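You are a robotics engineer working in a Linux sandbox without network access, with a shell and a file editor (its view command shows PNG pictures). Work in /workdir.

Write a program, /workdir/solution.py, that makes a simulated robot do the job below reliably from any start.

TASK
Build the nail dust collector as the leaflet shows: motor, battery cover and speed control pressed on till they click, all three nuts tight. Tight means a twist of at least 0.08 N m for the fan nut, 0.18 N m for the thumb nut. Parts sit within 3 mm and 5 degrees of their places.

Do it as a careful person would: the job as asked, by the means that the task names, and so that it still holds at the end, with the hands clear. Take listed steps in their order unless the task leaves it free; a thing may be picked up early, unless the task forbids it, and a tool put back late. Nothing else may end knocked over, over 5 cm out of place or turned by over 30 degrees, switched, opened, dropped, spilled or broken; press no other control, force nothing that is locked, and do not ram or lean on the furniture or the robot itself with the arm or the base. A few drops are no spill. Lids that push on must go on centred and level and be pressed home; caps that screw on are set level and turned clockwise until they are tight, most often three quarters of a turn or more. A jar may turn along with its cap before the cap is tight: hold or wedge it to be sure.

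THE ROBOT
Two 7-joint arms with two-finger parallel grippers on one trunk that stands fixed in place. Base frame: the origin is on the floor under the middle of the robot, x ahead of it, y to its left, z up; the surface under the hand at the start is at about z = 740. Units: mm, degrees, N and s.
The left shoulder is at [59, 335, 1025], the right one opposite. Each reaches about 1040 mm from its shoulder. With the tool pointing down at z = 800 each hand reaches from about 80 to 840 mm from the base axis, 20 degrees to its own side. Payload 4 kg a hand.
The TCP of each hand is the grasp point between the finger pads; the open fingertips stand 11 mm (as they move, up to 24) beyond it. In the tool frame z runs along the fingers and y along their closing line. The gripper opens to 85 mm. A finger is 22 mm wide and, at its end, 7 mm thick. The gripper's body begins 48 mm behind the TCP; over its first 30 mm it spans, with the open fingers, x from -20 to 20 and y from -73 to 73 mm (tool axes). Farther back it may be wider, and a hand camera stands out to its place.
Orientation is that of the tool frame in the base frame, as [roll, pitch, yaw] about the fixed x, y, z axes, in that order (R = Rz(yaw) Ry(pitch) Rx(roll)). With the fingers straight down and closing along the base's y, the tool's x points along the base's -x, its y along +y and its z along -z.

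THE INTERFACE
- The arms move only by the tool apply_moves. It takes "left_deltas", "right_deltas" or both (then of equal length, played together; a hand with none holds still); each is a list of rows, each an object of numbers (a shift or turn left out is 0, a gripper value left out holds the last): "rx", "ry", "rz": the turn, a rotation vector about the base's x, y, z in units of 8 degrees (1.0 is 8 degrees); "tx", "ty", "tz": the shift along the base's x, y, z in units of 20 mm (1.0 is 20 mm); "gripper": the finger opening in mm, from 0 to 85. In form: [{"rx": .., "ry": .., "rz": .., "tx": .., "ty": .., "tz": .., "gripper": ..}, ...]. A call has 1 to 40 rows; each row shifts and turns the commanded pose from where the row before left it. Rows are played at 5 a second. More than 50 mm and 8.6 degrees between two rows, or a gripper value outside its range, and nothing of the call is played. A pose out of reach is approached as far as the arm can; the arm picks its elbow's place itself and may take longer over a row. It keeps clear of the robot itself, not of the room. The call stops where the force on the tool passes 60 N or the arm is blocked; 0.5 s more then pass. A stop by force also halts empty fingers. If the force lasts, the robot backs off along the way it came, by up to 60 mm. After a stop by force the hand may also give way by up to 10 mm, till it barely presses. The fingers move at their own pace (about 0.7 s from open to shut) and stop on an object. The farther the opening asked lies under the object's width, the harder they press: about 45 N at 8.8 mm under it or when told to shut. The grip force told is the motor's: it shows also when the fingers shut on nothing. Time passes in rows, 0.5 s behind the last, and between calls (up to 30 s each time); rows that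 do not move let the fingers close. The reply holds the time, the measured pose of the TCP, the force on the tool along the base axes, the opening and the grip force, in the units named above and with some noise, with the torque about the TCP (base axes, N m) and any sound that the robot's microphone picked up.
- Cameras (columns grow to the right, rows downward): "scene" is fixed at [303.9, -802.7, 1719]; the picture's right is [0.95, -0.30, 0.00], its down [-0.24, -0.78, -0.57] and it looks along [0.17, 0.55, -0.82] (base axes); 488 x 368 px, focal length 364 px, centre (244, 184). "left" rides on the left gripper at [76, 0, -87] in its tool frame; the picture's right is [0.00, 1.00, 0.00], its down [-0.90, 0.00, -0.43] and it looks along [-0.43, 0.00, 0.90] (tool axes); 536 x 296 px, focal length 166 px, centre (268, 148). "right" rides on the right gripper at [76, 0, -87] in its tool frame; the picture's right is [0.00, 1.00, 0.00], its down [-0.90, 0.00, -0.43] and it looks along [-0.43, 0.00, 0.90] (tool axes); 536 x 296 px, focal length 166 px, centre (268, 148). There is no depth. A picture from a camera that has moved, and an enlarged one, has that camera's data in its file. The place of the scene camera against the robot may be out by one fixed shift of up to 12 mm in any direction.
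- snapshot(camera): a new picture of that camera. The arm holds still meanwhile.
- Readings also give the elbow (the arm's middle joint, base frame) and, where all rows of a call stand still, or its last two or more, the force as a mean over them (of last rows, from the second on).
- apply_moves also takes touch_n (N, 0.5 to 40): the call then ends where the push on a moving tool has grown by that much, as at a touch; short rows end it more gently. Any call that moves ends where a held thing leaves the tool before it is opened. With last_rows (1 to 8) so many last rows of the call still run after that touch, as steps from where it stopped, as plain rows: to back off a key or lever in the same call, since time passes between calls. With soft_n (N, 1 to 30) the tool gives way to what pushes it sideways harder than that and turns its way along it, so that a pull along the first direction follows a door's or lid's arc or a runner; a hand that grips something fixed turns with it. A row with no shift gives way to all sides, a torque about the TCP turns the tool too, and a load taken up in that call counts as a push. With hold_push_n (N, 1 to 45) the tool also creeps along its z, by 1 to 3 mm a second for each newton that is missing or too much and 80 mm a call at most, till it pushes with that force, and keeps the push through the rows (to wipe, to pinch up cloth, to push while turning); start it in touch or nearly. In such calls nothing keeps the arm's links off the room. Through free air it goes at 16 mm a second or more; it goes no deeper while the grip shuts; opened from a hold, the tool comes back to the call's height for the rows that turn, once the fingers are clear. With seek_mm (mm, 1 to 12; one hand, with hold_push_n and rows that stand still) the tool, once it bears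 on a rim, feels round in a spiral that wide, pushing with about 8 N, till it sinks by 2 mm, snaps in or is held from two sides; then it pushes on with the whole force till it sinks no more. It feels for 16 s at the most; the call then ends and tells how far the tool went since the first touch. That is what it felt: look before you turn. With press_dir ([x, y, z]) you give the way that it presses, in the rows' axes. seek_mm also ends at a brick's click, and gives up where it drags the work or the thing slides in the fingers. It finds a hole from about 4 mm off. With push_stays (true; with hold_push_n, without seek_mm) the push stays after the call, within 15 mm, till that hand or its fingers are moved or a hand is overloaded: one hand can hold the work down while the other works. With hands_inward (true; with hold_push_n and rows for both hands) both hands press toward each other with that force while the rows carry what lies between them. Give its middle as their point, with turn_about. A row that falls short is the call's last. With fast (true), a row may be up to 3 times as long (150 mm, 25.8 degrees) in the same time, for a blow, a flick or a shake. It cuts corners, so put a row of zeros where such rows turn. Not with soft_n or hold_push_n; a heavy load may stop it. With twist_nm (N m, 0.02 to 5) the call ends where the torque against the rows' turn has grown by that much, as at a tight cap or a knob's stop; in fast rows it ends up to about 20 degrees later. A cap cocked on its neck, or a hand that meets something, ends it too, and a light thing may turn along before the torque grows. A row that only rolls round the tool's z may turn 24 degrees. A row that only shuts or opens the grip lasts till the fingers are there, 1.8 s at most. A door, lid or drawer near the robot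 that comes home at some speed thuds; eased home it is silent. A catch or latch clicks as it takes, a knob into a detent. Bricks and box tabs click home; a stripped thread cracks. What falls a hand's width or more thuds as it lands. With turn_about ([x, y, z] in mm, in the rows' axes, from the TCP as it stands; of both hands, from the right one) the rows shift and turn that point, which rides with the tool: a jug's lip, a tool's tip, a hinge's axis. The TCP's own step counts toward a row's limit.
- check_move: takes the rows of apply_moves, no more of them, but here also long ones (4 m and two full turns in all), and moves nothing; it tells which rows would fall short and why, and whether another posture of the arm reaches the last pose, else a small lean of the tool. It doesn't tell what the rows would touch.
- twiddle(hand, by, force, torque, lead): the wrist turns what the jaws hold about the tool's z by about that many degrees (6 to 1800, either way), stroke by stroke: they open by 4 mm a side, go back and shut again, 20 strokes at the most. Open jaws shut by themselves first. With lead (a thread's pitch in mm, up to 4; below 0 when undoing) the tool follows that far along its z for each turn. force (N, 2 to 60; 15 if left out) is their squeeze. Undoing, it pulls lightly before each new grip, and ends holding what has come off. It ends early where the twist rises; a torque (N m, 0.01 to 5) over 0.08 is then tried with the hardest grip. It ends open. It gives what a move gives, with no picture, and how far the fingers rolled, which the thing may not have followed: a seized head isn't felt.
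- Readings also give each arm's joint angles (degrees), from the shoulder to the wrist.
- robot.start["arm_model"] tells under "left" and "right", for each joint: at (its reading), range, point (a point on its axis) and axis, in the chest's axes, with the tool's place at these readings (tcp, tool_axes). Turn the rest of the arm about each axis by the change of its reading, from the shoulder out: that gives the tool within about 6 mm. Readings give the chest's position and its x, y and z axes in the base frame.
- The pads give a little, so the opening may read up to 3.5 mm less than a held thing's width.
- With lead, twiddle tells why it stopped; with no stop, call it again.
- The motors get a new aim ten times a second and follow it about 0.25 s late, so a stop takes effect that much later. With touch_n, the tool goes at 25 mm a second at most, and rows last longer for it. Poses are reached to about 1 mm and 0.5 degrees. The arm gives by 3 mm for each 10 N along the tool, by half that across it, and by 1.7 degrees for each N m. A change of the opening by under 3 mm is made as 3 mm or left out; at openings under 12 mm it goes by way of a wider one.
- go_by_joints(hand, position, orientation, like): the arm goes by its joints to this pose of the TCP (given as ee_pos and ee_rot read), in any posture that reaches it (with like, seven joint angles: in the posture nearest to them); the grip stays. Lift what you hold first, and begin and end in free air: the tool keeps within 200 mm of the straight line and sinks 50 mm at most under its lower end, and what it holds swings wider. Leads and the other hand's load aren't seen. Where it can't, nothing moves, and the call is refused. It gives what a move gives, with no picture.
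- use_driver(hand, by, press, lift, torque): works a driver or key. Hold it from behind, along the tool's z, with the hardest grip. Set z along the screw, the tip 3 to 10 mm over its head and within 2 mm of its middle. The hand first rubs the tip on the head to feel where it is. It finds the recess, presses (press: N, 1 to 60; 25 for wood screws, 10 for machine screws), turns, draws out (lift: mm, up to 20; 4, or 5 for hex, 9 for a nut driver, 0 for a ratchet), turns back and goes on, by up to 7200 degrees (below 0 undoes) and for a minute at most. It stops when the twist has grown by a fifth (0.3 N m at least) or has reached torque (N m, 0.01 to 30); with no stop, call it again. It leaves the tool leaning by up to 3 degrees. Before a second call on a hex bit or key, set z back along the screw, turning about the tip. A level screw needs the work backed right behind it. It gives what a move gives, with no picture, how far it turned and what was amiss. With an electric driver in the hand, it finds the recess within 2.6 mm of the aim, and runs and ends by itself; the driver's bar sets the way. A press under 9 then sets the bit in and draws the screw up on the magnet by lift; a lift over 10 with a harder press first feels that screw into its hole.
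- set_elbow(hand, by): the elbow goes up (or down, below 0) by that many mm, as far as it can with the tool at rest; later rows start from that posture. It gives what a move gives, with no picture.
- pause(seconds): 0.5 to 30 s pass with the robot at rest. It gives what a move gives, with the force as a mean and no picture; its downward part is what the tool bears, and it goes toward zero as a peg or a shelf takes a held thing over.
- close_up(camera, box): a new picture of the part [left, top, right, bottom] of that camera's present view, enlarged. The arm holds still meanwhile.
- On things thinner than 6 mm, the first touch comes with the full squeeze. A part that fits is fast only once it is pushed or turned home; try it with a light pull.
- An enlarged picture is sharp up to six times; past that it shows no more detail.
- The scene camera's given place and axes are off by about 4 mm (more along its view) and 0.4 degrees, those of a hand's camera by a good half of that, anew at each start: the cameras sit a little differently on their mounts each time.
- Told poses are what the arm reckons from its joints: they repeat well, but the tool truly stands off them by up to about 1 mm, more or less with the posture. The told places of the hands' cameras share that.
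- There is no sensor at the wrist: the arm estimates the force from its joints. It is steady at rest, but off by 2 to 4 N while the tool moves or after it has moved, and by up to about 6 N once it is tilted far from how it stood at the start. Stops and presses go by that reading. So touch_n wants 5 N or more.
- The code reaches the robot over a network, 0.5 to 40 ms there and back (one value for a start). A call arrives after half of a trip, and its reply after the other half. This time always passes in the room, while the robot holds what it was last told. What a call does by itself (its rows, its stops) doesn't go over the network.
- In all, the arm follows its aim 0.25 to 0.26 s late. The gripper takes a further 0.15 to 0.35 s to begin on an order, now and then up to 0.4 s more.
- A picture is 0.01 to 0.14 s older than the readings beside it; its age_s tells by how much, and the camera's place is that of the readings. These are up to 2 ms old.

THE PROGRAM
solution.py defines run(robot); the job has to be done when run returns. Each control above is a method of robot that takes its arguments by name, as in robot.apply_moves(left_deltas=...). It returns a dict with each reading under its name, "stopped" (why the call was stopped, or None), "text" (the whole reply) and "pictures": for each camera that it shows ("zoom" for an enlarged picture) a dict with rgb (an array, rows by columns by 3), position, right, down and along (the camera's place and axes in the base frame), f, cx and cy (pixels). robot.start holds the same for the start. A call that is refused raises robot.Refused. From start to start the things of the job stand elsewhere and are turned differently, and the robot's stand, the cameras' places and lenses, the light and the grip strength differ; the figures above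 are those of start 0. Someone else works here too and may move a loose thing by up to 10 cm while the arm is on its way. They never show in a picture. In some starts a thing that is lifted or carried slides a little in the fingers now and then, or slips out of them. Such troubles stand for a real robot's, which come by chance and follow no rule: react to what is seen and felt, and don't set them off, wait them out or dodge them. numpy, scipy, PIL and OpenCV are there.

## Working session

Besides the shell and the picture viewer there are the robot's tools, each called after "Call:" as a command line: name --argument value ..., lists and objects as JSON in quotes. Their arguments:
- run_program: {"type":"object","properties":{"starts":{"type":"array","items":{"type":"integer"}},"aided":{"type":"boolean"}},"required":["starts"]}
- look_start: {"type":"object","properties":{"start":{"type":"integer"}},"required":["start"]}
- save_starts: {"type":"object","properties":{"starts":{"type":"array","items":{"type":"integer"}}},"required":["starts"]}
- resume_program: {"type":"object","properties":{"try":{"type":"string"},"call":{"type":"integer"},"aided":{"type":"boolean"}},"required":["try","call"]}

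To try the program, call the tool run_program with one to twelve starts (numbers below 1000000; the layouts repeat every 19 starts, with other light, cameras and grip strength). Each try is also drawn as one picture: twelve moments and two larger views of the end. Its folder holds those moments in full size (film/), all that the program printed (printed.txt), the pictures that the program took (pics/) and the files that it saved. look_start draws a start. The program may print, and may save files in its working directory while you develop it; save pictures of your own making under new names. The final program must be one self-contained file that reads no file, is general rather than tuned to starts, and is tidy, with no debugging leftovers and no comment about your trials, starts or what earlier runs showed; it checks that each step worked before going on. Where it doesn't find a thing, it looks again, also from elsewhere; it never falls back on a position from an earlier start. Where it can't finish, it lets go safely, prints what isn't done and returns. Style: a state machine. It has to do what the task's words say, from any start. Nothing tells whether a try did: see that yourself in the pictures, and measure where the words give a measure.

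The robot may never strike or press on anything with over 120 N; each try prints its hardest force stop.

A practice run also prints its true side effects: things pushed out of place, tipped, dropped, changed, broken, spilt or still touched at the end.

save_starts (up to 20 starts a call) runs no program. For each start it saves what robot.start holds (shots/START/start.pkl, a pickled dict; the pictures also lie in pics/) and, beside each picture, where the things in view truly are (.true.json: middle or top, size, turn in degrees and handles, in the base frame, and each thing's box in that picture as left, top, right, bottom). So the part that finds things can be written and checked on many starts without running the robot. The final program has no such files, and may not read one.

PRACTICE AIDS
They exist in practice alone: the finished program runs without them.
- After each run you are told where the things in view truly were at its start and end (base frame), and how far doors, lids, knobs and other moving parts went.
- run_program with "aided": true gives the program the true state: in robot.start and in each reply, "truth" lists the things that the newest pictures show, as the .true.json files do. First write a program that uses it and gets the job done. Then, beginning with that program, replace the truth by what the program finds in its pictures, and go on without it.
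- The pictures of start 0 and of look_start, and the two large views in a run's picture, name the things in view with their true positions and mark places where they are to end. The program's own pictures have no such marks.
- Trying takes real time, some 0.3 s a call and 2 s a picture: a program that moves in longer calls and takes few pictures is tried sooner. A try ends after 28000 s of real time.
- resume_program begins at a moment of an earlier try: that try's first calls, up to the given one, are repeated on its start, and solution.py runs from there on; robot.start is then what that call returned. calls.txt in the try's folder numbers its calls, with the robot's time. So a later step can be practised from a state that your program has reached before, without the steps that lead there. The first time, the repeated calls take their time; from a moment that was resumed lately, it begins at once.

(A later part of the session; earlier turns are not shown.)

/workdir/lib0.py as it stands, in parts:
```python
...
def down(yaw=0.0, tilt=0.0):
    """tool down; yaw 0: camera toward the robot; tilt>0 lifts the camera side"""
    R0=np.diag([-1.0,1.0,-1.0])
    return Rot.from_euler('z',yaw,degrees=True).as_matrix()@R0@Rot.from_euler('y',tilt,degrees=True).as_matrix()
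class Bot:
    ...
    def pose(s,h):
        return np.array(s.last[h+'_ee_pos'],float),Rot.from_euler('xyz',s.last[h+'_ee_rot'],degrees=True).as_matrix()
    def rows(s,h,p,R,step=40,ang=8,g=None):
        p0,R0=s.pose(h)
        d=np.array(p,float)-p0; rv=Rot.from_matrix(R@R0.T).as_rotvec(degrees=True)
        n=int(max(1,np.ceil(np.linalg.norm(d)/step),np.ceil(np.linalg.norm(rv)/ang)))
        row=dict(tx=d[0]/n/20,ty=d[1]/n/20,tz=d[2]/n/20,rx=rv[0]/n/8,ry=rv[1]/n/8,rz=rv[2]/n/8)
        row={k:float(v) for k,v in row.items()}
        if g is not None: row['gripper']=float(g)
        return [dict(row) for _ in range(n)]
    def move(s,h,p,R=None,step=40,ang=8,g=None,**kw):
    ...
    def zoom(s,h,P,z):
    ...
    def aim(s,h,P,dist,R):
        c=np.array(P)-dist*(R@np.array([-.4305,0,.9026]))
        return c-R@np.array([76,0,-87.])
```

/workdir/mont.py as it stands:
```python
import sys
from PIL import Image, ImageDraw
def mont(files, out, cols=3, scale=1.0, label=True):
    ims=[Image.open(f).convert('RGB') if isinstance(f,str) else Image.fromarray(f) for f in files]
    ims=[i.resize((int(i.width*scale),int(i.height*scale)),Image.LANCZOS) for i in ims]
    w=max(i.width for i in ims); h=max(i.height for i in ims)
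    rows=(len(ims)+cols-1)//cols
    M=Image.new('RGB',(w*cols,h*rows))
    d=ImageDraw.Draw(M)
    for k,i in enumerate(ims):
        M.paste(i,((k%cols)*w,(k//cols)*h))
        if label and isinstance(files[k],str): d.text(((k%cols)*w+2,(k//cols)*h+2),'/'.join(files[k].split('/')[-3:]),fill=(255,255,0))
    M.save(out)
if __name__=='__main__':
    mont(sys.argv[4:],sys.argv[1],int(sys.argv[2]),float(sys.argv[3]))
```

View /workdir/v/a.png

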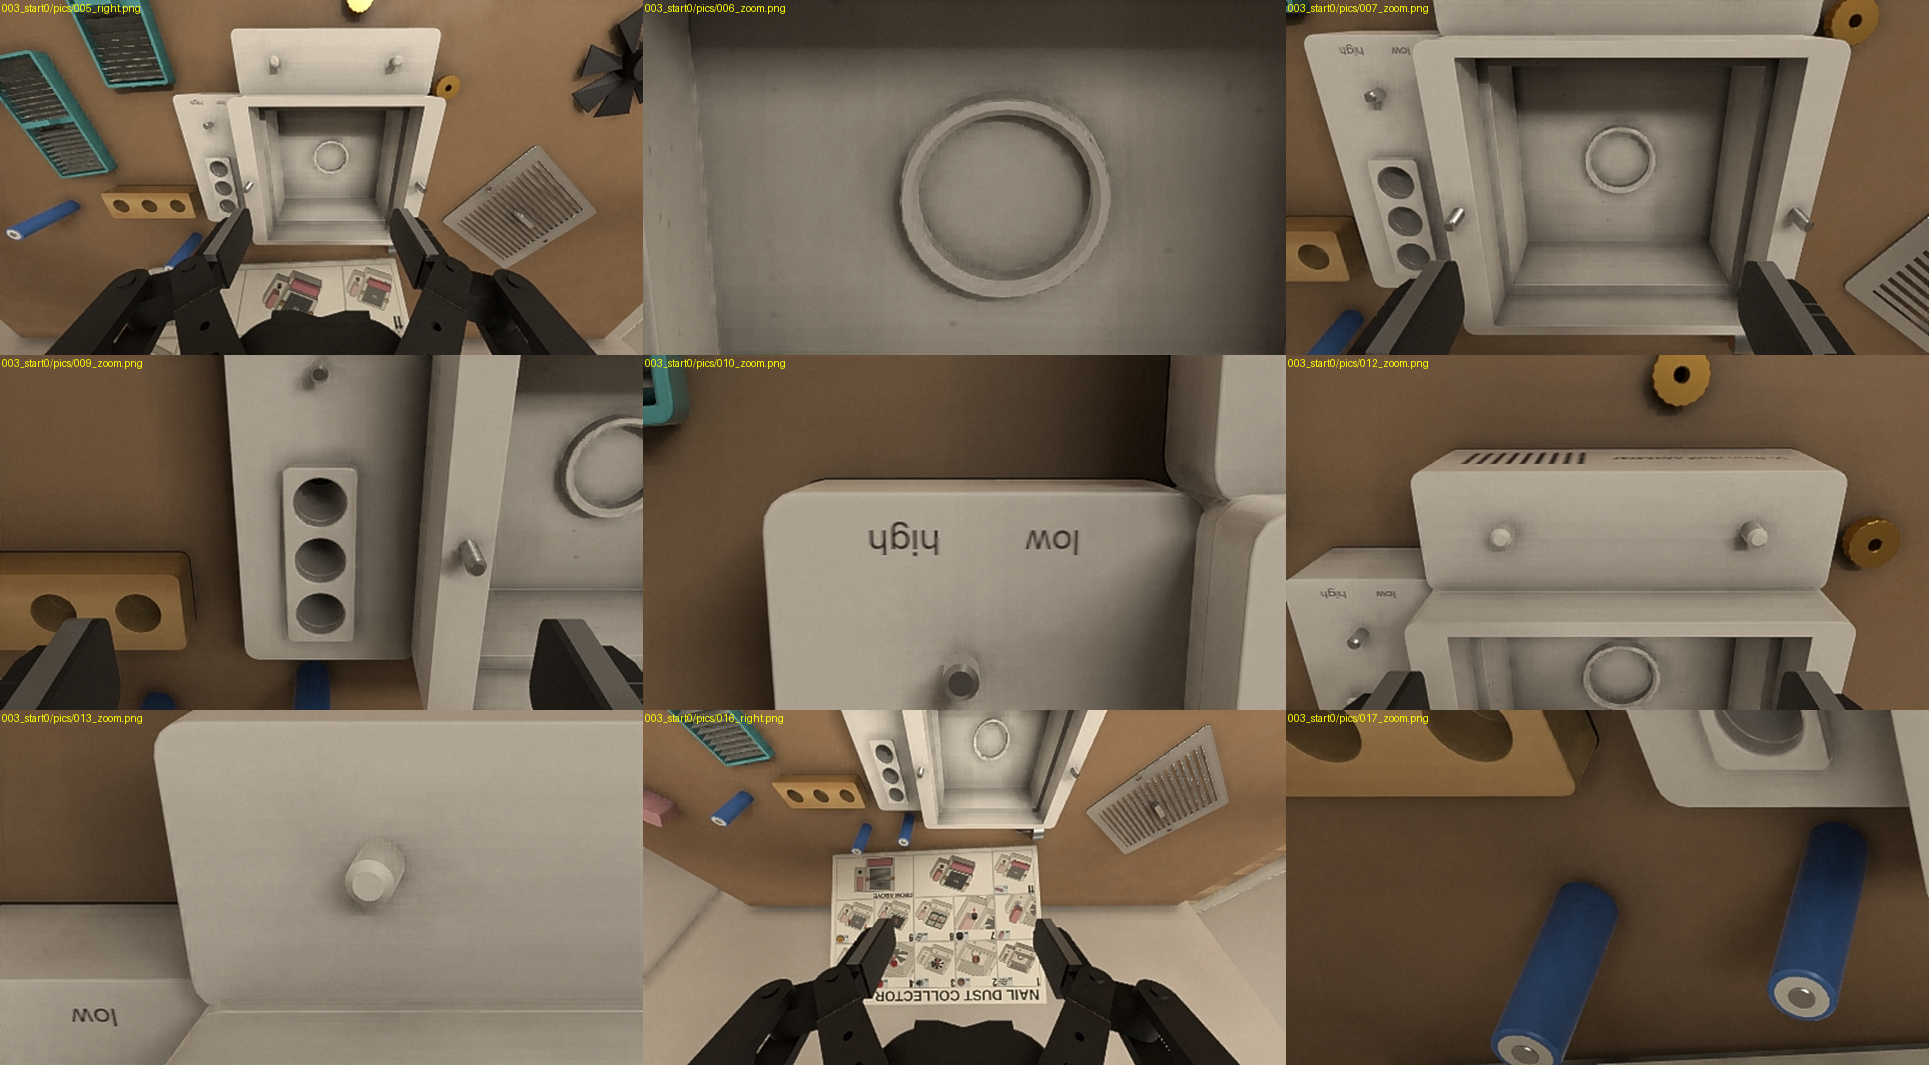

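View /workdir/v/b.png

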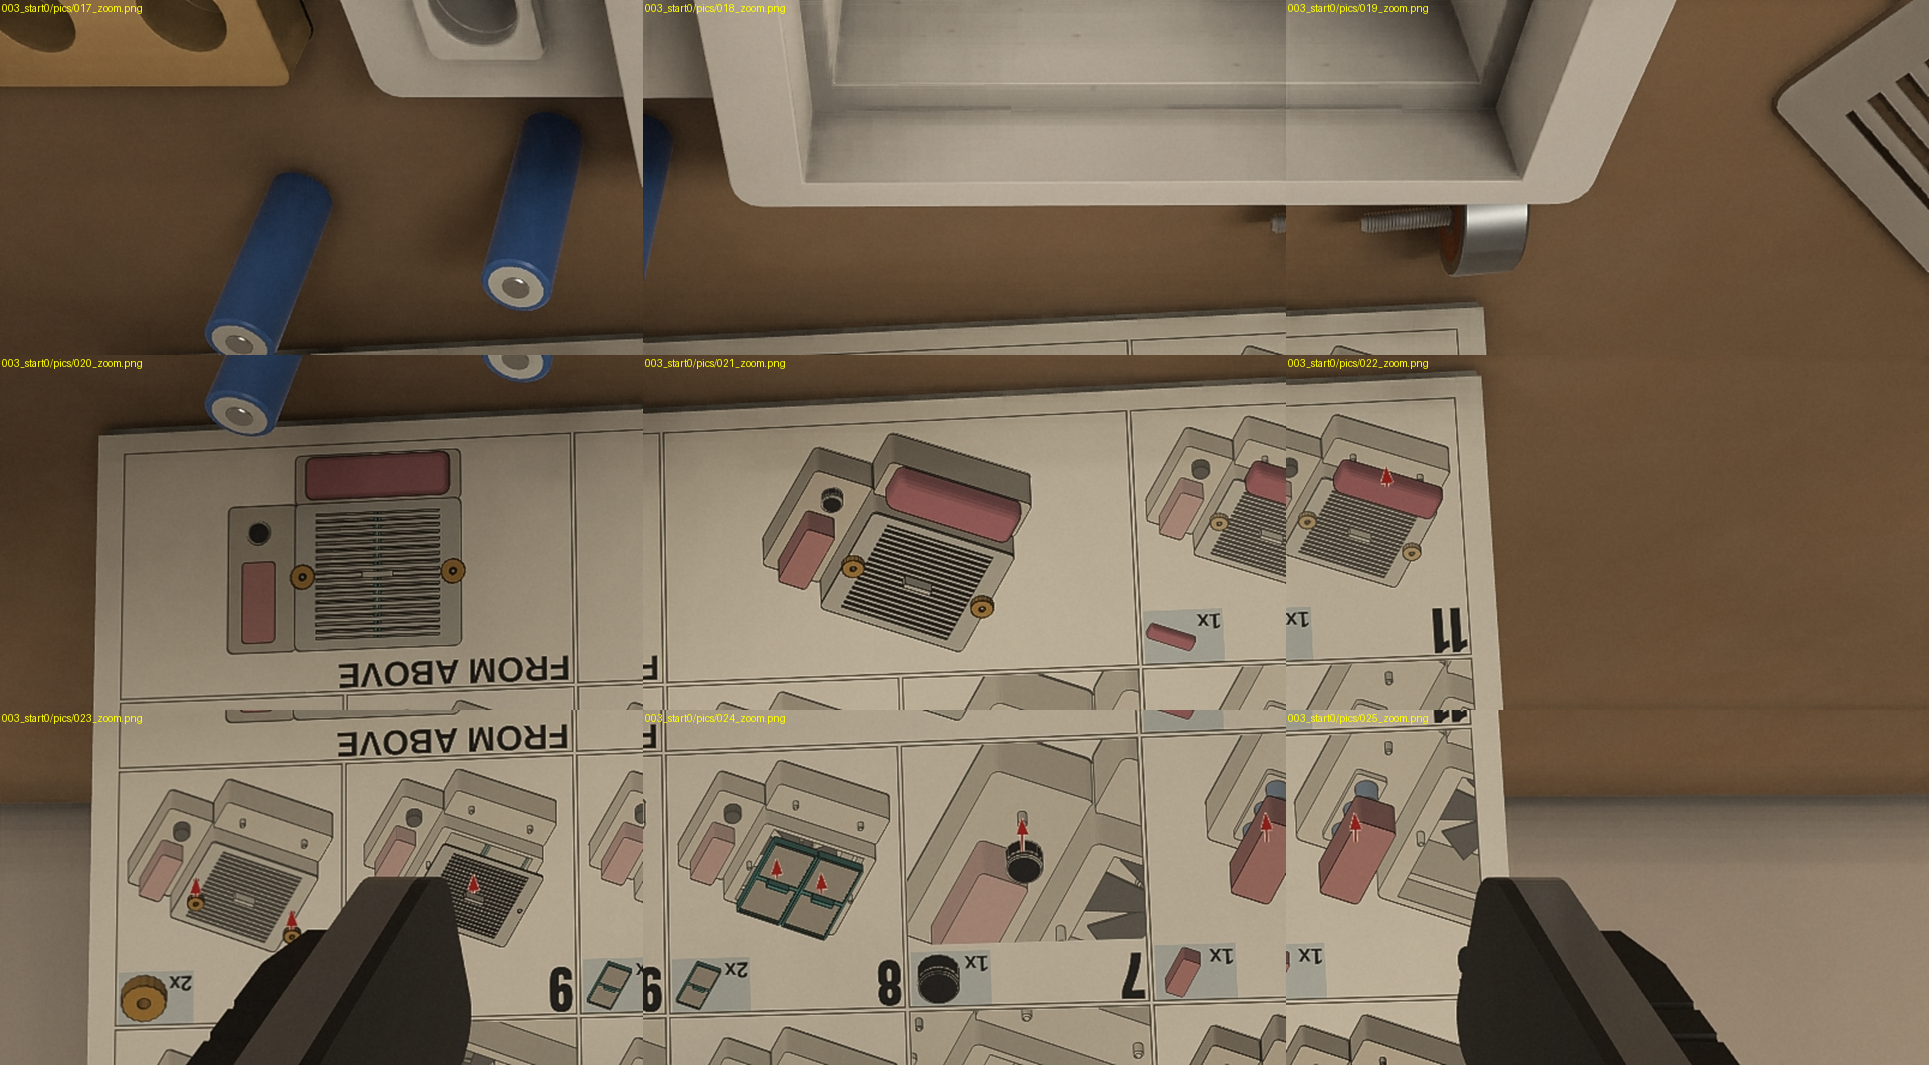

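```bash
cd /workdir; cat > t1.py <<'EOF'
def run(robot):
    b=Bot(robot)
    T={}
    for t in robot.start['truth']: T.setdefault(t['name'],[]).append(np.array(t['centre']))
    b.move('right',[400,-450,1000],down())
    def look(h,P,zs,dist=190,yaw=0,tilt=0):
        R=down(yaw,tilt); p=b.aim(h,P,dist,R)
        b.move(h,p,R)
        for z in zs: b.zoom(h,P,z)
    look('left',T['fan wheel'][0],[2.2,6],dist=200)
    look('left',T['fan nut'][0],[6],dist=170)
    look('left',T['top grille'][0],[1.8,5],dist=220)
    b.move('left',[650,50,950],down())
    look('left',T['fan motor'][0],[6],dist=260,yaw=-90)
    b.move('left',[500,300,1000],down())
    look('right',T['speed control'][0],[6],dist=170)
    b.move('right',[400,-250,900],down())
    look('right',T['thumb nut'][1],[6],dist=200)
    b.move('right',[400,-250,900],down())
    look('right',T['pleated filter'][0],[2,6],dist=200)
    look('right',T['wrist pad'][0],[2],dist=220)
    b.move('right',[600,-600,900],down())
    look('right',T['battery cover'][0],[3],dist=200)
    b.move('right',[500,-400,950],down())
    # the right gripper seen from the left camera
    b.move('right',[500,-100,1000],down(90))
    R=down(-90,-64.5)
    b.move('left',[500,300,1100],down(-90))
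    b.move('left',b.aim('left',[500,-100,1080],400,R),R)
    for g in (85,60,36,18,6):
        b.move('right',[500,-100,1000],down(90),g=g); b.move('right',[500,-100,1000],down(90),g=g)
        b.zoom('left',[500,-100,1050],2.2)
    b.move('right',[500,-100,1000],down(0),g=36)
    b.zoom('left',[500,-100,1100],1.4)
EOF
cat lib0.py t1.py > solution.py
```

```text
(no output)
```

Call:
run_program --starts '[0]' --aided true

```text
start 0: the program ran to its end; ended at 48 s after 48 calls; force stops 0; side effects: none; picture: runs/004_start0/film.png
truly, at the start (base frame, mm): fan wheel middle [488.0, 206.0, 748.0], turned -99.0 degrees; battery middle [667.0, -493.0, 772.0], turned -144.0 degrees; battery middle [727.0, -327.0, 772.0], turned 129.0 degrees; battery middle [706.0, -245.0, 772.0], turned -23.0 degrees; pleated filter middle [440.0, -329.0, 752.0], turned -86.0 degrees; pleated filter middle [546.0, -444.0, 752.0], turned -82.0 degrees; top grille middle [686.0, 168.0, 748.0], turned -127.0 degrees; wrist pad middle [447.0, -537.0, 755.0], turned -171.0 degrees; fan motor middle [722.0, -36.0, 758.0], turned -83.0 degrees; fan nut middle [401.0, 95.0, 746.0], turned 82.0 degrees; battery cover middle [661.0, -658.0, 756.0], turned 134.0 degrees; speed control middle [369.0, -189.0, 748.0], turned -146.0 degrees; thumb nut middle [510.0, 10.0, 746.0], turned 77.0 degrees; thumb nut middle [432.0, -92.0, 746.0], turned 42.0 degrees; collector housing middle [565.0, -151.0, 788.0], turned -90.0 degrees; battery rack middle [655.0, -360.0, 751.0], turned -90.0 degrees
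truly, at the end (base frame, mm): fan wheel middle [488.0, 206.0, 748.0], turned -99.0 degrees; battery middle [667.0, -493.0, 772.0], turned -144.0 degrees; battery middle [727.0, -327.0, 772.0], turned 129.0 degrees; battery middle [706.0, -245.0, 772.0], turned -23.0 degrees; pleated filter middle [440.0, -329.0, 752.0], turned -86.0 degrees; pleated filter middle [546.0, -444.0, 752.0], turned -82.0 degrees; top grille middle [686.0, 168.0, 748.0], turned -127.0 degrees; wrist pad middle [447.0, -537.0, 755.0], turned -171.0 degrees; fan motor middle [722.0, -36.0, 758.0], turned -83.0 degrees; fan nut middle [401.0, 95.0, 746.0], turned 82.0 degrees; battery cover middle [661.0, -658.0, 756.0], turned 134.0 degrees; speed control middle [369.0, -189.0, 748.0], turned -146.0 degrees; thumb nut middle [510.0, 10.0, 746.0], turned 77.0 degrees; thumb nut middle [432.0, -92.0, 746.0], turned 42.0 degrees; collector housing middle [565.0, -151.0, 788.0], turned -90.0 degrees; battery rack middle [655.0, -360.0, 751.0], turned -90.0 degrees
3 -537.   866.6] err [0.3 0.  0.3] [0.3 0.  0.1] stop None F [2.1, 0.9, 0.0] w 85.3 t 1.6 []
zoom 2.00 times; it has an f, cx and cy of its own 0.6
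move right [ 600 -600  900] err [ 0.4  0.2 -0.6] [-0.1  0.1  0.1] stop None F [0.3, 0.6, 0.6] w 85.3 t 1.4 []
move right [ 650.9 -658.   849.5] err [-26.1  28.   23.9] [-0.1 -0.1 -0.3] stop None F [-0.4, 0.1, 0.3] w 85.3 t 2.0 []
zoom 3.00 times; it has an f, cx and cy of its own 0.6
move right [ 500 -400  950] err [-0.5 -0.2 -0.4] [-0.5 -0.3 -0.4] stop None F [0.1, 0.2, 0.6] w 85.3 t 1.9 []
move right [ 500 -100 1000] err [ -1.1 -50.5  -8. ] [ -0.2   0.2 -15.4] stop None F [2.0, -0.6, 1.1] w 85.3 t 3.7 []
move left [ 500  300 1100] err [ -1.7  -0.9 -37.8] [-0.1 -0.3 33.8] stop None F [1.7, -0.4, 0.3] w 85.3 t 2.3 []
move left [ 500.   188.8 1111.1] err [ -2.4  78.8 -36.3] [45.  13.8 22.1] stop None F [1.9, -1.1, 1.3] w 85.3 t 1.1 []
move right [ 500 -100 1000] err [ -2.4 -48.2  -7.8] [ -0.2   0.2 -15. ] stop None F [1.0, 0.0, 0.6] w 85.3 t 0.8 []
move right [ 500 -100 1000] err [ -3.2 -46.1  -8.1] [ -0.2  -0.3 -14.5] stop None F [1.5, -0.5, 0.2] w 85.3 t 1.0 []
zoom 2.20 times; it has an f, cx and cy of its own 0.6
move right [ 500 -100 1000] err [ -3.8 -44.6  -8. ] [ -0.2  -0.3 -14. ] stop None F [2.9, -0.7, 0.6] w 60.5 t 0.9 []
move right [ 500 -100 1000] err [ -4.8 -43.2  -8.2] [ -0.2  -0.3 -14. ] stop None F [3.1, -0.8, 1.1] w 60.5 t 0.6 []
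zoom 2.20 times; it has an f, cx and cy of its own 0.6
move right [ 500 -100 1000] err [ -5.2 -42.1  -7.8] [  0.3  -0.3 -13.5] stop None F [2.8, -0.7, 0.9] w 36.3 t 1.2 []
move right [ 500 -100 1000] err [ -5.8 -39.9  -8. ] [  0.3  -0.3 -13.5] stop None F [2.7, -1.1, 0.6] w 36.3 t 0.7 []
zoom 2.20 times; it has an f, cx and cy of its own 0.6
move right [ 500 -100 1000] err [ -6.5 -38.7  -8.2] [  0.3  -0.4 -13. ] stop None F [2.3, -1.2, 0.8] w 18.5 t 1.0 []
move right [ 500 -100 1000] err [ -7.4 -37.1  -8.4] [  0.3  -0.4 -13. ] stop None F [2.5, -1.3, 0.4] w 18.5 t 0.6 []
zoom 2.20 times; it has an f, cx and cy of its own 0.6
move right [ 500 -100 1000] err [ -8.2 -35.7  -8.1] [  0.1  -0.9 -12.5] stop None F [1.6, -0.7, 0.6] w 6.3 t 1.0 []
move right [ 500 -100 1000] err [ -9.  -34.2  -8.3] [  0.1  -0.9 -12.5] stop None F [1.5, -0.7, 0.8] w 6.3 t 0.7 []
zoom 2.20 times; it has an f, cx and cy of its own 0.6
move right [ 500 -100 1000] err [ 0.2  0.1 -0.1] [ 0.  -0.1  0.3] stop None F [0.6, 1.3, -0.5] w 36.3 t 2.0 []
zoom 1.40 times; it has an f, cx and cy of its own 0.7
```

```bash
cd /workdir; P=$(ls -d runs/* | tail -1)/pics; python3 mont.py v/a.png 3 1.2 $(ls $P/*zoom.png | sed -n 1,12p); python3 mont.py v/b.png 3 1.2 $(ls $P/*zoom.png | tail -6)
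```

```text
(no output)
```

View /workdir/v/a.png

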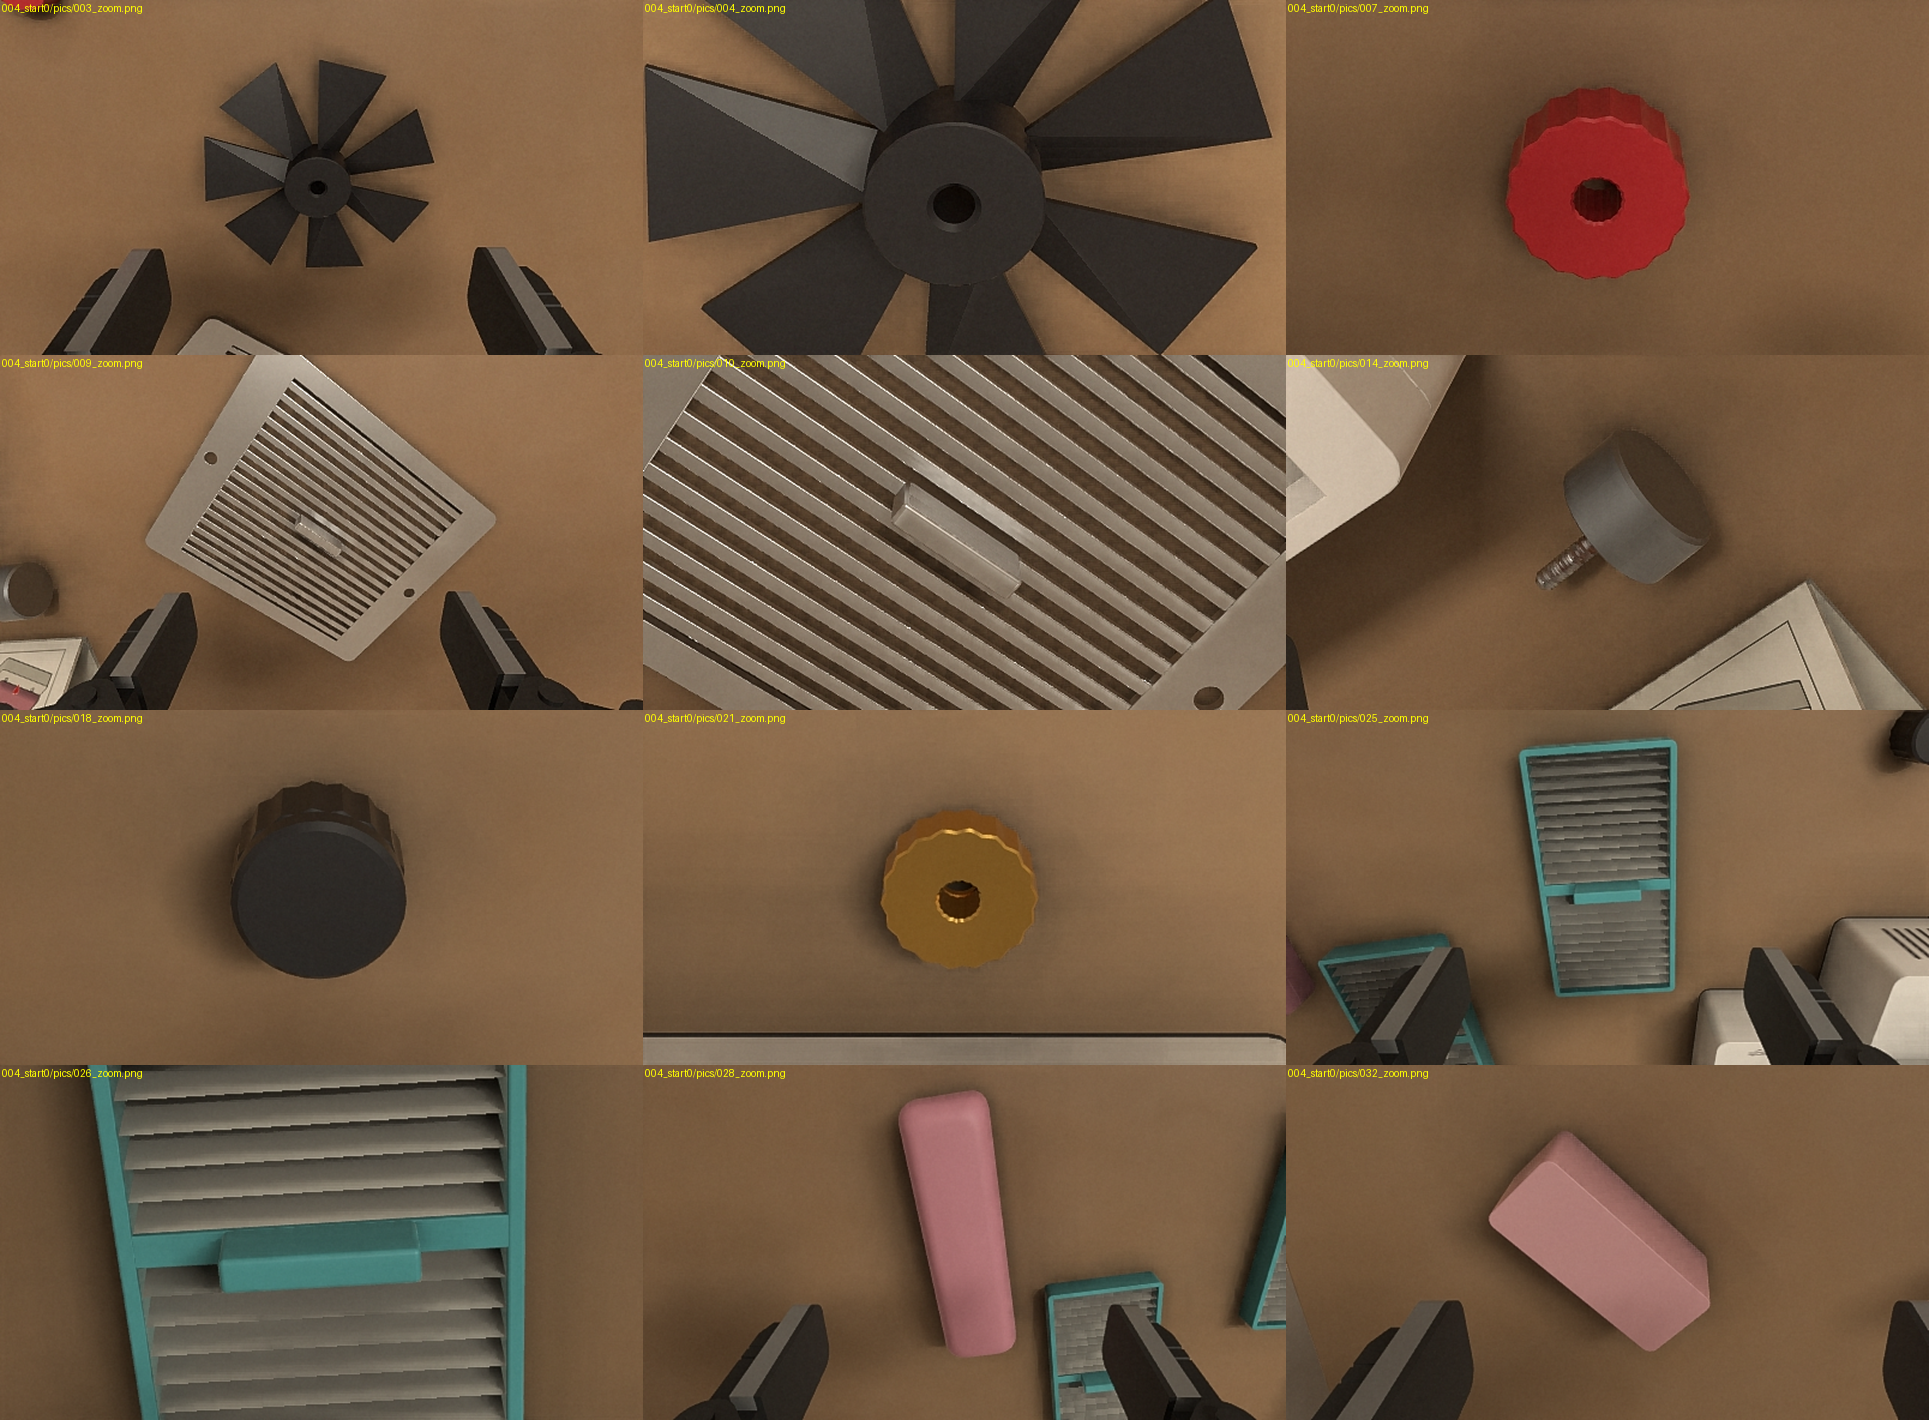

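View /workdir/v/b.png

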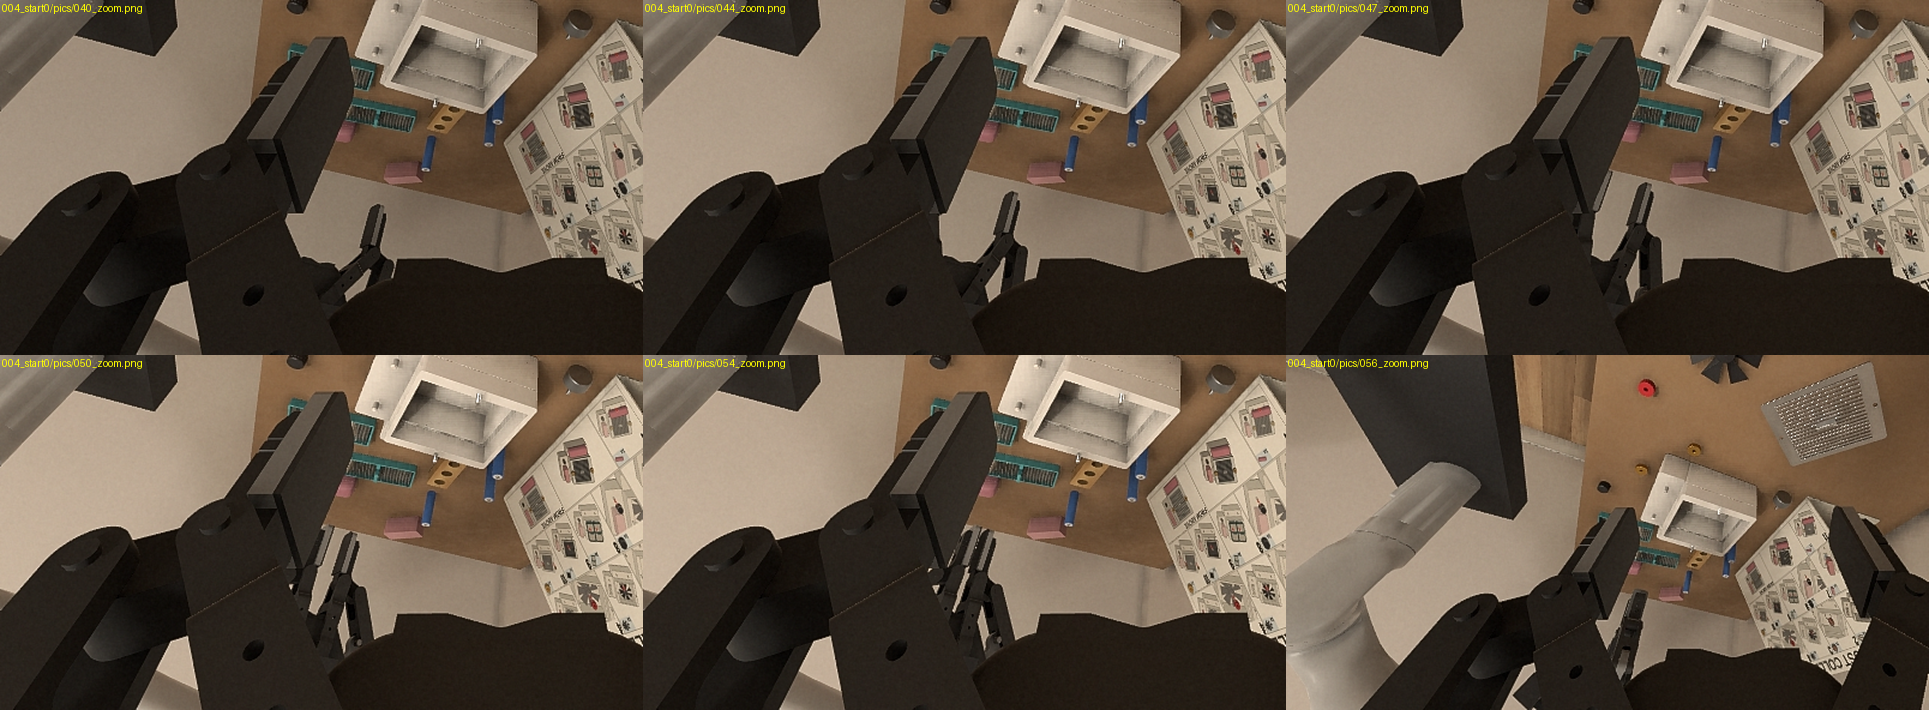

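```bash
cd /workdir; cat > t1.py <<'EOF'
def run(robot):
    b=Bot(robot)
    def J(h): print('   J',b.last[h+'_joint angles'],b.last[h+'_elbow'],[ (k,v) for k,v in b.last.items() if 'allow' in k], b.last['clock'])
    def chk(h,p,R):
        o=robot.check_move(**{h+'_deltas':b.rows(h,p,R,step=60,ang=15)}); print('CHECK',o['text'],[k for k in o if k not in('text',)])
    b.move('right',[443,-537,866],down()); J('right')
    b.move('right',[600,-600,900],down()); J('right')
    chk('right',[650.9,-658,849.5],down())
    o=b.move('right',[650.9,-658,849.5],down()); J('right'); print(o['text'][-300:])
    b.move('right',[650.9,-658,849.5],down()); J('right')
    b.move('right',[500,-300,950],down()); J('right')
    chk('right',[900,-400,800],down())
    for yaw in (-60,-120,-180,-240,-300):
        b.move('right',[500,-300,950],down(yaw),ang=20); J('right')
    t=time.time()
    b.last=robot.go_by_joints(hand='right',position=[650.9,-658,849.5],orientation=[180,0,90],like=[-28,60,0,45,0,80,100]); J('right'); print(time.time()-t,b.last['text'])
    b.move('right',[661,-658,800],down(-90)); J('right')
    b.move('right',[661,-658,900],down(-90)); J('right')
    b.last=robot.go_by_joints(hand='right',position=[600,-100,950],orientation=[180,0,90],like=[20,40,0,60,0,80,60]); J('right'); print(b.pose('right')[0])
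    for i in range(4):
        b.move('right',[600+10*i,-100,950-20*i],down(-90)); J('right')
EOF
cat lib0.py t1.py > solution.py
```

```text
(no output)
```

Call:
run_program --starts '[0]'

```text
start 0: the program ran to its end; ended at 36 s after 20 calls; force stops 0; side effects: none; picture: runs/005_start0/film.png
truly, at the start (base frame, mm): fan wheel middle [488.0, 206.0, 748.0], turned -99.0 degrees; battery middle [667.0, -493.0, 772.0], turned -144.0 degrees; battery middle [727.0, -327.0, 772.0], turned 129.0 degrees; battery middle [706.0, -245.0, 772.0], turned -23.0 degrees; pleated filter middle [440.0, -329.0, 752.0], turned -86.0 degrees; pleated filter middle [546.0, -444.0, 752.0], turned -82.0 degrees; top grille middle [686.0, 168.0, 748.0], turned -127.0 degrees; wrist pad middle [447.0, -537.0, 755.0], turned -171.0 degrees; fan motor middle [722.0, -36.0, 758.0], turned -83.0 degrees; fan nut middle [401.0, 95.0, 746.0], turned 82.0 degrees; battery cover middle [661.0, -658.0, 756.0], turned 134.0 degrees; speed control middle [369.0, -189.0, 748.0], turned -146.0 degrees; thumb nut middle [510.0, 10.0, 746.0], turned 77.0 degrees; thumb nut middle [432.0, -92.0, 746.0], turned 42.0 degrees; collector housing middle [565.0, -151.0, 788.0], turned -90.0 degrees; battery rack middle [655.0, -360.0, 751.0], turned -90.0 degrees
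truly, at the end (base frame, mm): fan wheel middle [488.0, 206.0, 748.0], turned -99.0 degrees; battery middle [667.0, -493.0, 772.0], turned -144.0 degrees; battery middle [727.0, -327.0, 772.0], turned 129.0 degrees; battery middle [706.0, -245.0, 772.0], turned -23.0 degrees; pleated filter middle [440.0, -329.0, 752.0], turned -86.0 degrees; pleated filter middle [546.0, -444.0, 752.0], turned -82.0 degrees; top grille middle [686.0, 168.0, 748.0], turned -127.0 degrees; wrist pad middle [447.0, -537.0, 755.0], turned -171.0 degrees; fan motor middle [722.0, -36.0, 758.0], turned -83.0 degrees; fan nut middle [401.0, 95.0, 746.0], turned 82.0 degrees; battery cover middle [661.0, -658.0, 756.0], turned 134.0 degrees; speed control middle [369.0, -189.0, 748.0], turned -146.0 degrees; thumb nut middle [510.0, 10.0, 746.0], turned 77.0 degrees; thumb nut middle [432.0, -92.0, 746.0], turned 42.0 degrees; collector housing middle [565.0, -151.0, 788.0], turned -90.0 degrees; dust collector leaflet middle [879.0, -209.0, 873.0], turned -87.0 degrees
ight joints allow a turn about the tool's z of", [110.0, -360.0])] 17.4
   J [-33.6, 62.5, -15.0, 40.0, 13.5, 78.7, 113.8] [367.1, -540.9, 1220.1] [] 27.9
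6.16221022605896 clock: 27.9
left_ee_pos: [512.7, 181.2, 999.3]
left_ee_rot: [-179.9, 0.1, 180.0]
left_ft_force: [1.3, -0.2, -1.2]
left_wrist_torque: [-0.11, 0.01, -0.16]
left_width: 85.3
left_finger_force: 0.1
left_joint angles: [-10.1, 32.4, -47.2, 82.0, 23.9, 75.8, 141.6]
left_elbow: [277.0, 375.9, 1382.9]
right_ee_pos: [651.5, -658.3, 849.7]
right_ee_rot: [-179.8, -0.1, 90.0]
right_ft_force: [-0.9, 0.7, 0.0]
right_wrist_torque: [-0.01, -0.03, -0.08]
right_width: 85.3
right_finger_force: 0.1
right_joint angles: [-33.6, 62.5, -15.0, 40.0, 13.5, 78.7, 113.8]
right_elbow: [367.1, -540.9, 1220.1]
chest position: [-0.1, 0.1, 1024.7]
chest axes: [[1.0, 0.0, 0.0], [0.0, 1.0, 0.0], [0.0, 0.0, 1.0]]
move right [ 661 -658  800] err [-0.7  0.5 -0.4] [-0.1 -0.3 -0.1] stop None F [1.1, 0.1, 0.7] w 85.3 t 0.7 []
   J [-33.1, 66.1, -14.6, 41.5, 13.9, 73.2, 113.0] [378.9, -544.9, 1196.9] [("right joints allow a turn about the tool's z of", [310.0, -70.0])] 28.8
move right [ 661 -658  900] err [0.2 0.2 0.5] [0.1 0.1 0. ] stop None F [0.7, -1.1, 0.5] w 85.3 t 0.8 []
   J [-32.1, 62.8, -14.8, 30.0, 13.1, 88.2, 114.7] [373.0, -533.0, 1219.1] [("right joints allow a turn about the tool's z of", [300.0, -60.0])] 29.9
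   J [20.8, 42.1, -4.5, 62.2, 3.0, 75.5, 65.0] [325.1, -235.0, 1336.9] [] 33.1
[599.9 -99.5 950.6]
move right [ 600 -100  950] err [-0.3 -0.4 -0.3] [-0.3  0.  -0.1] stop None F [0.9, 0.9, 1.5] w 85.3 t 0.5 []
   J [21.0, 42.3, -4.3, 62.0, 3.3, 75.9, 64.9] [326.0, -234.0, 1335.9] [("right joints allow a turn about the tool's z of", [270.0, -130.0])] 33.9
move right [ 610 -100  930] err [ 0.4 -0.3  0.5] [0.2 0.3 0.3] stop None F [-0.1, -0.1, 1.0] w 85.3 t 0.5 []
   J [20.2, 44.8, -4.7, 60.9, 3.1, 74.6, 66.0] [339.0, -233.0, 1324.0] [("right joints allow a turn about the tool's z of", [270.0, -130.0])] 34.6
move right [ 620 -100  910] err [ 0.2  0.2 -0.1] [ 0.1 -0.1 -0.2] stop None F [0.1, 0.8, 0.5] w 85.3 t 0.5 []
   J [20.2, 46.7, -4.4, 61.0, 3.3, 72.3, 65.5] [349.0, -229.1, 1314.1] [("right joints allow a turn about the tool's z of", [270.0, -130.0])] 35.3
move right [ 630 -100  890] err [-0.2 -0.1 -0.5] [-0.1  0.2  0.2] stop None F [-0.9, 0.1, 0.7] w 85.3 t 0.6 []
   J [19.9, 49.3, -4.5, 59.6, 3.6, 71.5, 66.3] [360.9, -227.0, 1300.0] [("right joints allow a turn about the tool's z of", [270.0, -130.0])] 36.1
```

```bash
cd /workdir; P=$(ls -d runs/* | tail -1); cat $P/printed.txt | cut -c1-500 | head -75
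```

```text
move right [ 443 -537  866] err [-0.1  0.5  0.7] [0. 0. 0.] stop None F [1.1, 0.2, 0.3] w 85.3 t 2.2 []
   J [-65.4, 45.0, -60.8, 102.5, 45.0, 60.7, 167.6] [174.1, -601.1, 1325.8] [("right joints allow a turn about the tool's z of", [360.0, -30.0])] 3.3
move right [ 600 -600  900] err [ 0.4 -0.5  0.2] [ 0.2  0.2 -0. ] stop None F [0.0, 0.8, -0.6] w 85.3 t 1.1 []
   J [-51.1, 64.2, -71.6, 60.2, 58.4, 88.5, 175.7] [288.1, -629.0, 1213.9] [("right joints allow a turn about the tool's z of", [360.0, 0.0])] 4.8
CHECK right hand would fall short: row 2 (row 2: joint 7 at its end (1 is at the shoulder); short by 45.0 mm and 0.0 degrees; another posture of the arm reaches the last pose) ['stopped', 'right hand would fall short', 'pictures']
move right [ 650.9 -658.   849.5] err [-27.4  28.7  25.8] [-0.2  0.1 -0.5] stop None F [0.6, 0.5, -0.1] w 85.3 t 1.5 []
   J [-48.2, 83.0, -107.1, 52.2, 95.2, 107.9, 175.3] [327.9, -650.0, 1082.0] [("right joints allow a turn about the tool's z of", [350.0, 0.0])] 7.0
out of reach, approached as far as the arm can: row 2 (row 2: joint 7 at its end (1 is at the shoulder); short by 16.0 mm and 0.0 degrees)
right joints allow a turn about the tool's z of: [350.0, 0.0]
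chest position: [-0.1, 0.1, 1024.7]
chest axes: [[1.0, 0.0, 0.0], [0.0, 1.0, 0.0], [0.0, 0.0, 1.0]]
move right [ 650.9 -658.   849.5] err [-27.7  26.8  23.8] [-0.2  0.1 -0.5] stop None F [0.8, 0.4, 0.0] w 85.3 t 0.6 []
   J [-48.4, 83.1, -107.0, 52.2, 95.2, 107.8, 175.5] [327.1, -651.0, 1082.1] [("right joints allow a turn about the tool's z of", [350.0, 0.0])] 7.8
move right [ 500 -300  950] err [ 0.4 -0.1  0.6] [-0.  -0.3 -0.5] stop None F [1.8, 0.9, -0.5] w 85.3 t 1.9 []
   J [-38.2, 63.5, -99.7, 94.3, 63.0, 96.6, 119.5] [346.1, -571.1, 1218.0] [("right joints allow a turn about the tool's z of", [350.0, -60.0])] 10.4
CHECK right hand would fall short: row 6, 7, 8 (row 6: joint 7 at its end (1 is at the shoulder); short by 25.0 mm and 0.0 degrees; no clear posture reaches the last pose from here) ['stopped', 'right hand would fall short', 'pictures']
move right [ 500 -300  950] err [ 0.5 -0.3  0.3] [-0.   0.   0.3] stop None F [0.6, 1.3, -0.1] w 85.3 t 0.9 []
   J [-34.5, 37.8, -63.3, 94.1, 35.5, 70.6, 84.1] [264.0, -481.0, 1361.1] [("right joints allow a turn about the tool's z of", [350.0, -120.0])] 11.9
move right [ 500 -300  950] err [0.  0.8 0.1] [-0.1 -0.4 -0.2] stop None F [-0.1, -0.4, 0.0] w 85.3 t 0.9 []
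   J [-7.8, 24.2, -16.6, 95.6, 7.8, 61.0, 48.7] [228.0, -359.0, 1409.0] [("right joints allow a turn about the tool's z of", [290.0, -180.0])] 13.2
move right [ 500 -300  950] err [-0.2 -0.1 -0.2] [0.3 0.  0.1] stop None F [-0.6, 1.1, 0.5] w 85.3 t 1.0 []
   J [23.0, 24.4, 27.9, 96.5, -12.9, 62.3, 8.9] [225.2, -267.2, 1407.0] [("right joints allow a turn about the tool's z of", [230.0, -240.0])] 14.6
move right [ 500 -300  950] err [-0.6 -0.3  0.5] [ 0.2 -0.1 -0. ] stop None F [0.0, 0.6, 0.8] w 85.3 t 1.0 []
   J [43.4, 32.6, 61.8, 97.4, -30.8, 68.8, -33.7] [234.0, -178.1, 1376.0] [("right joints allow a turn about the tool's z of", [170.0, -300.0])] 16.0
move right [ 500 -300  950] err [ 0.3  0.1 -0.6] [ 0.1  0.1 -0.2] stop None F [0.5, 0.5, 0.1] w 85.3 t 1.0 []
   J [49.4, 42.4, 79.3, 97.2, -42.7, 77.5, -82.6] [254.9, -118.0, 1331.1] [("right joints allow a turn about the tool's z of", [110.0, -360.0])] 17.4
   J [-33.6, 62.5, -15.0, 40.0, 13.5, 78.7, 113.8] [367.1, -540.9, 1220.1] [] 27.9
6.16221022605896 clock: 27.9
left_ee_pos: [512.7, 181.2, 999.3]
left_ee_rot: [-179.9, 0.1, 180.0]
left_ft_force: [1.3, -0.2, -1.2]
left_wrist_torque: [-0.11, 0.01, -0.16]
left_width: 85.3
left_finger_force: 0.1
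left_joint angles: [-10.1, 32.4, -47.2, 82.0, 23.9, 75.8, 141.6]
left_elbow: [277.0, 375.9, 1382.9]
right_ee_pos: [651.5, -658.3, 849.7]
right_ee_rot: [-179.8, -0.1, 90.0]
right_ft_force: [-0.9, 0.7, 0.0]
right_wrist_torque: [-0.01, -0.03, -0.08]
right_width: 85.3
right_finger_force: 0.1
right_joint angles: [-33.6, 62.5, -15.0, 40.0, 13.5, 78.7, 113.8]
right_elbow: [367.1, -540.9, 1220.1]
chest position: [-0.1, 0.1, 1024.7]
chest axes: [[1.0, 0.0, 0.0], [0.0, 1.0, 0.0], [0.0, 0.0, 1.0]]
move right [ 661 -658  800] err [-0.7  0.5 -0.4] [-0.1 -0.3 -0.1] stop None F [1.1, 0.1, 0.7] w 85.3 t 0.7 []
   J [-33.1, 66.1, -14.6, 41.5, 13.9, 73.2, 113.0] [378.9, -544.9, 1196.9] [("right joints allow a turn about the tool's z of", [310.0, -70.0])] 28.8
move right [ 661 -658  900] err [0.2 0.2 0.5] [0.1 0.1 0. ] stop None F [0.7, -1.1, 0.5] w 85.3 t 0.8 []
   J [-32.1, 62.8, -14.8, 30.0, 13.1, 88.2, 114.7] [373.0, -533.0, 1219.1] [("right joints allow a turn about the tool's z of", [300.0, -60.0])] 29.9
   J [20.8, 42.1, -4.5, 62.2, 3.0, 75.5, 65.0] [325.1, -235.0, 1336.9] [] 33.1
[599.9 -99.5 950.6]
move right [ 600 -100  950] err [-0.3 -0.4 -0.3] [-0.3  0.  -0.1] stop None F [0.9, 0.9, 1.5] w 85.3 t 0.5 []
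   J [21.0, 42.3, -4.3, 62.0, 3.3, 75.9, 64.9] [326.0, -234.0, 1335.9] [("right joints allow a turn about the tool's z of", [270.0, -130.0])] 33.9
move right [ 610 -100  930] err [ 0.4 -0.3  0.5] [0.2 0.3 0.3] stop None F [-0.1, -0.1, 1.0] w 85.3 t 0.5 []
   J [20.2, 44.8, -4.7, 60.9, 3.1, 74.6, 66.0] [339.0, -233.0, 1324.0] [("right joints allow a turn about the tool's z of", [270.0, -130.0])] 34.6
move right [ 620 -100  910] err [ 0.2  0.2 -0.1] [ 0.1 -0.1 -0.2] stop None F [0.1, 0.8, 0.5] w 85.3 t 0.5 []
   J [20.2, 46.7, -4.4, 61.0, 3.3, 72.3, 65.5] [349.0, -229.1, 1314.1] [("right joints allow a turn about the tool's z of", [270.0, -130.0])] 35.3
move right [ 630 -100  890] err [-0.2 -0.1 -0.5] [-0.1  0.2  0.2] stop None F [-0.9, 0.1, 0.7] w 85.3 t 0.6 []
   J [19.9, 49.3, -4.5, 59.6, 3.6, 71.5, 66.3] [360.9, -227.0, 1300.0] [("right joints allow a turn about the tool's z of", [270.0, -130.0])] 36.1
```

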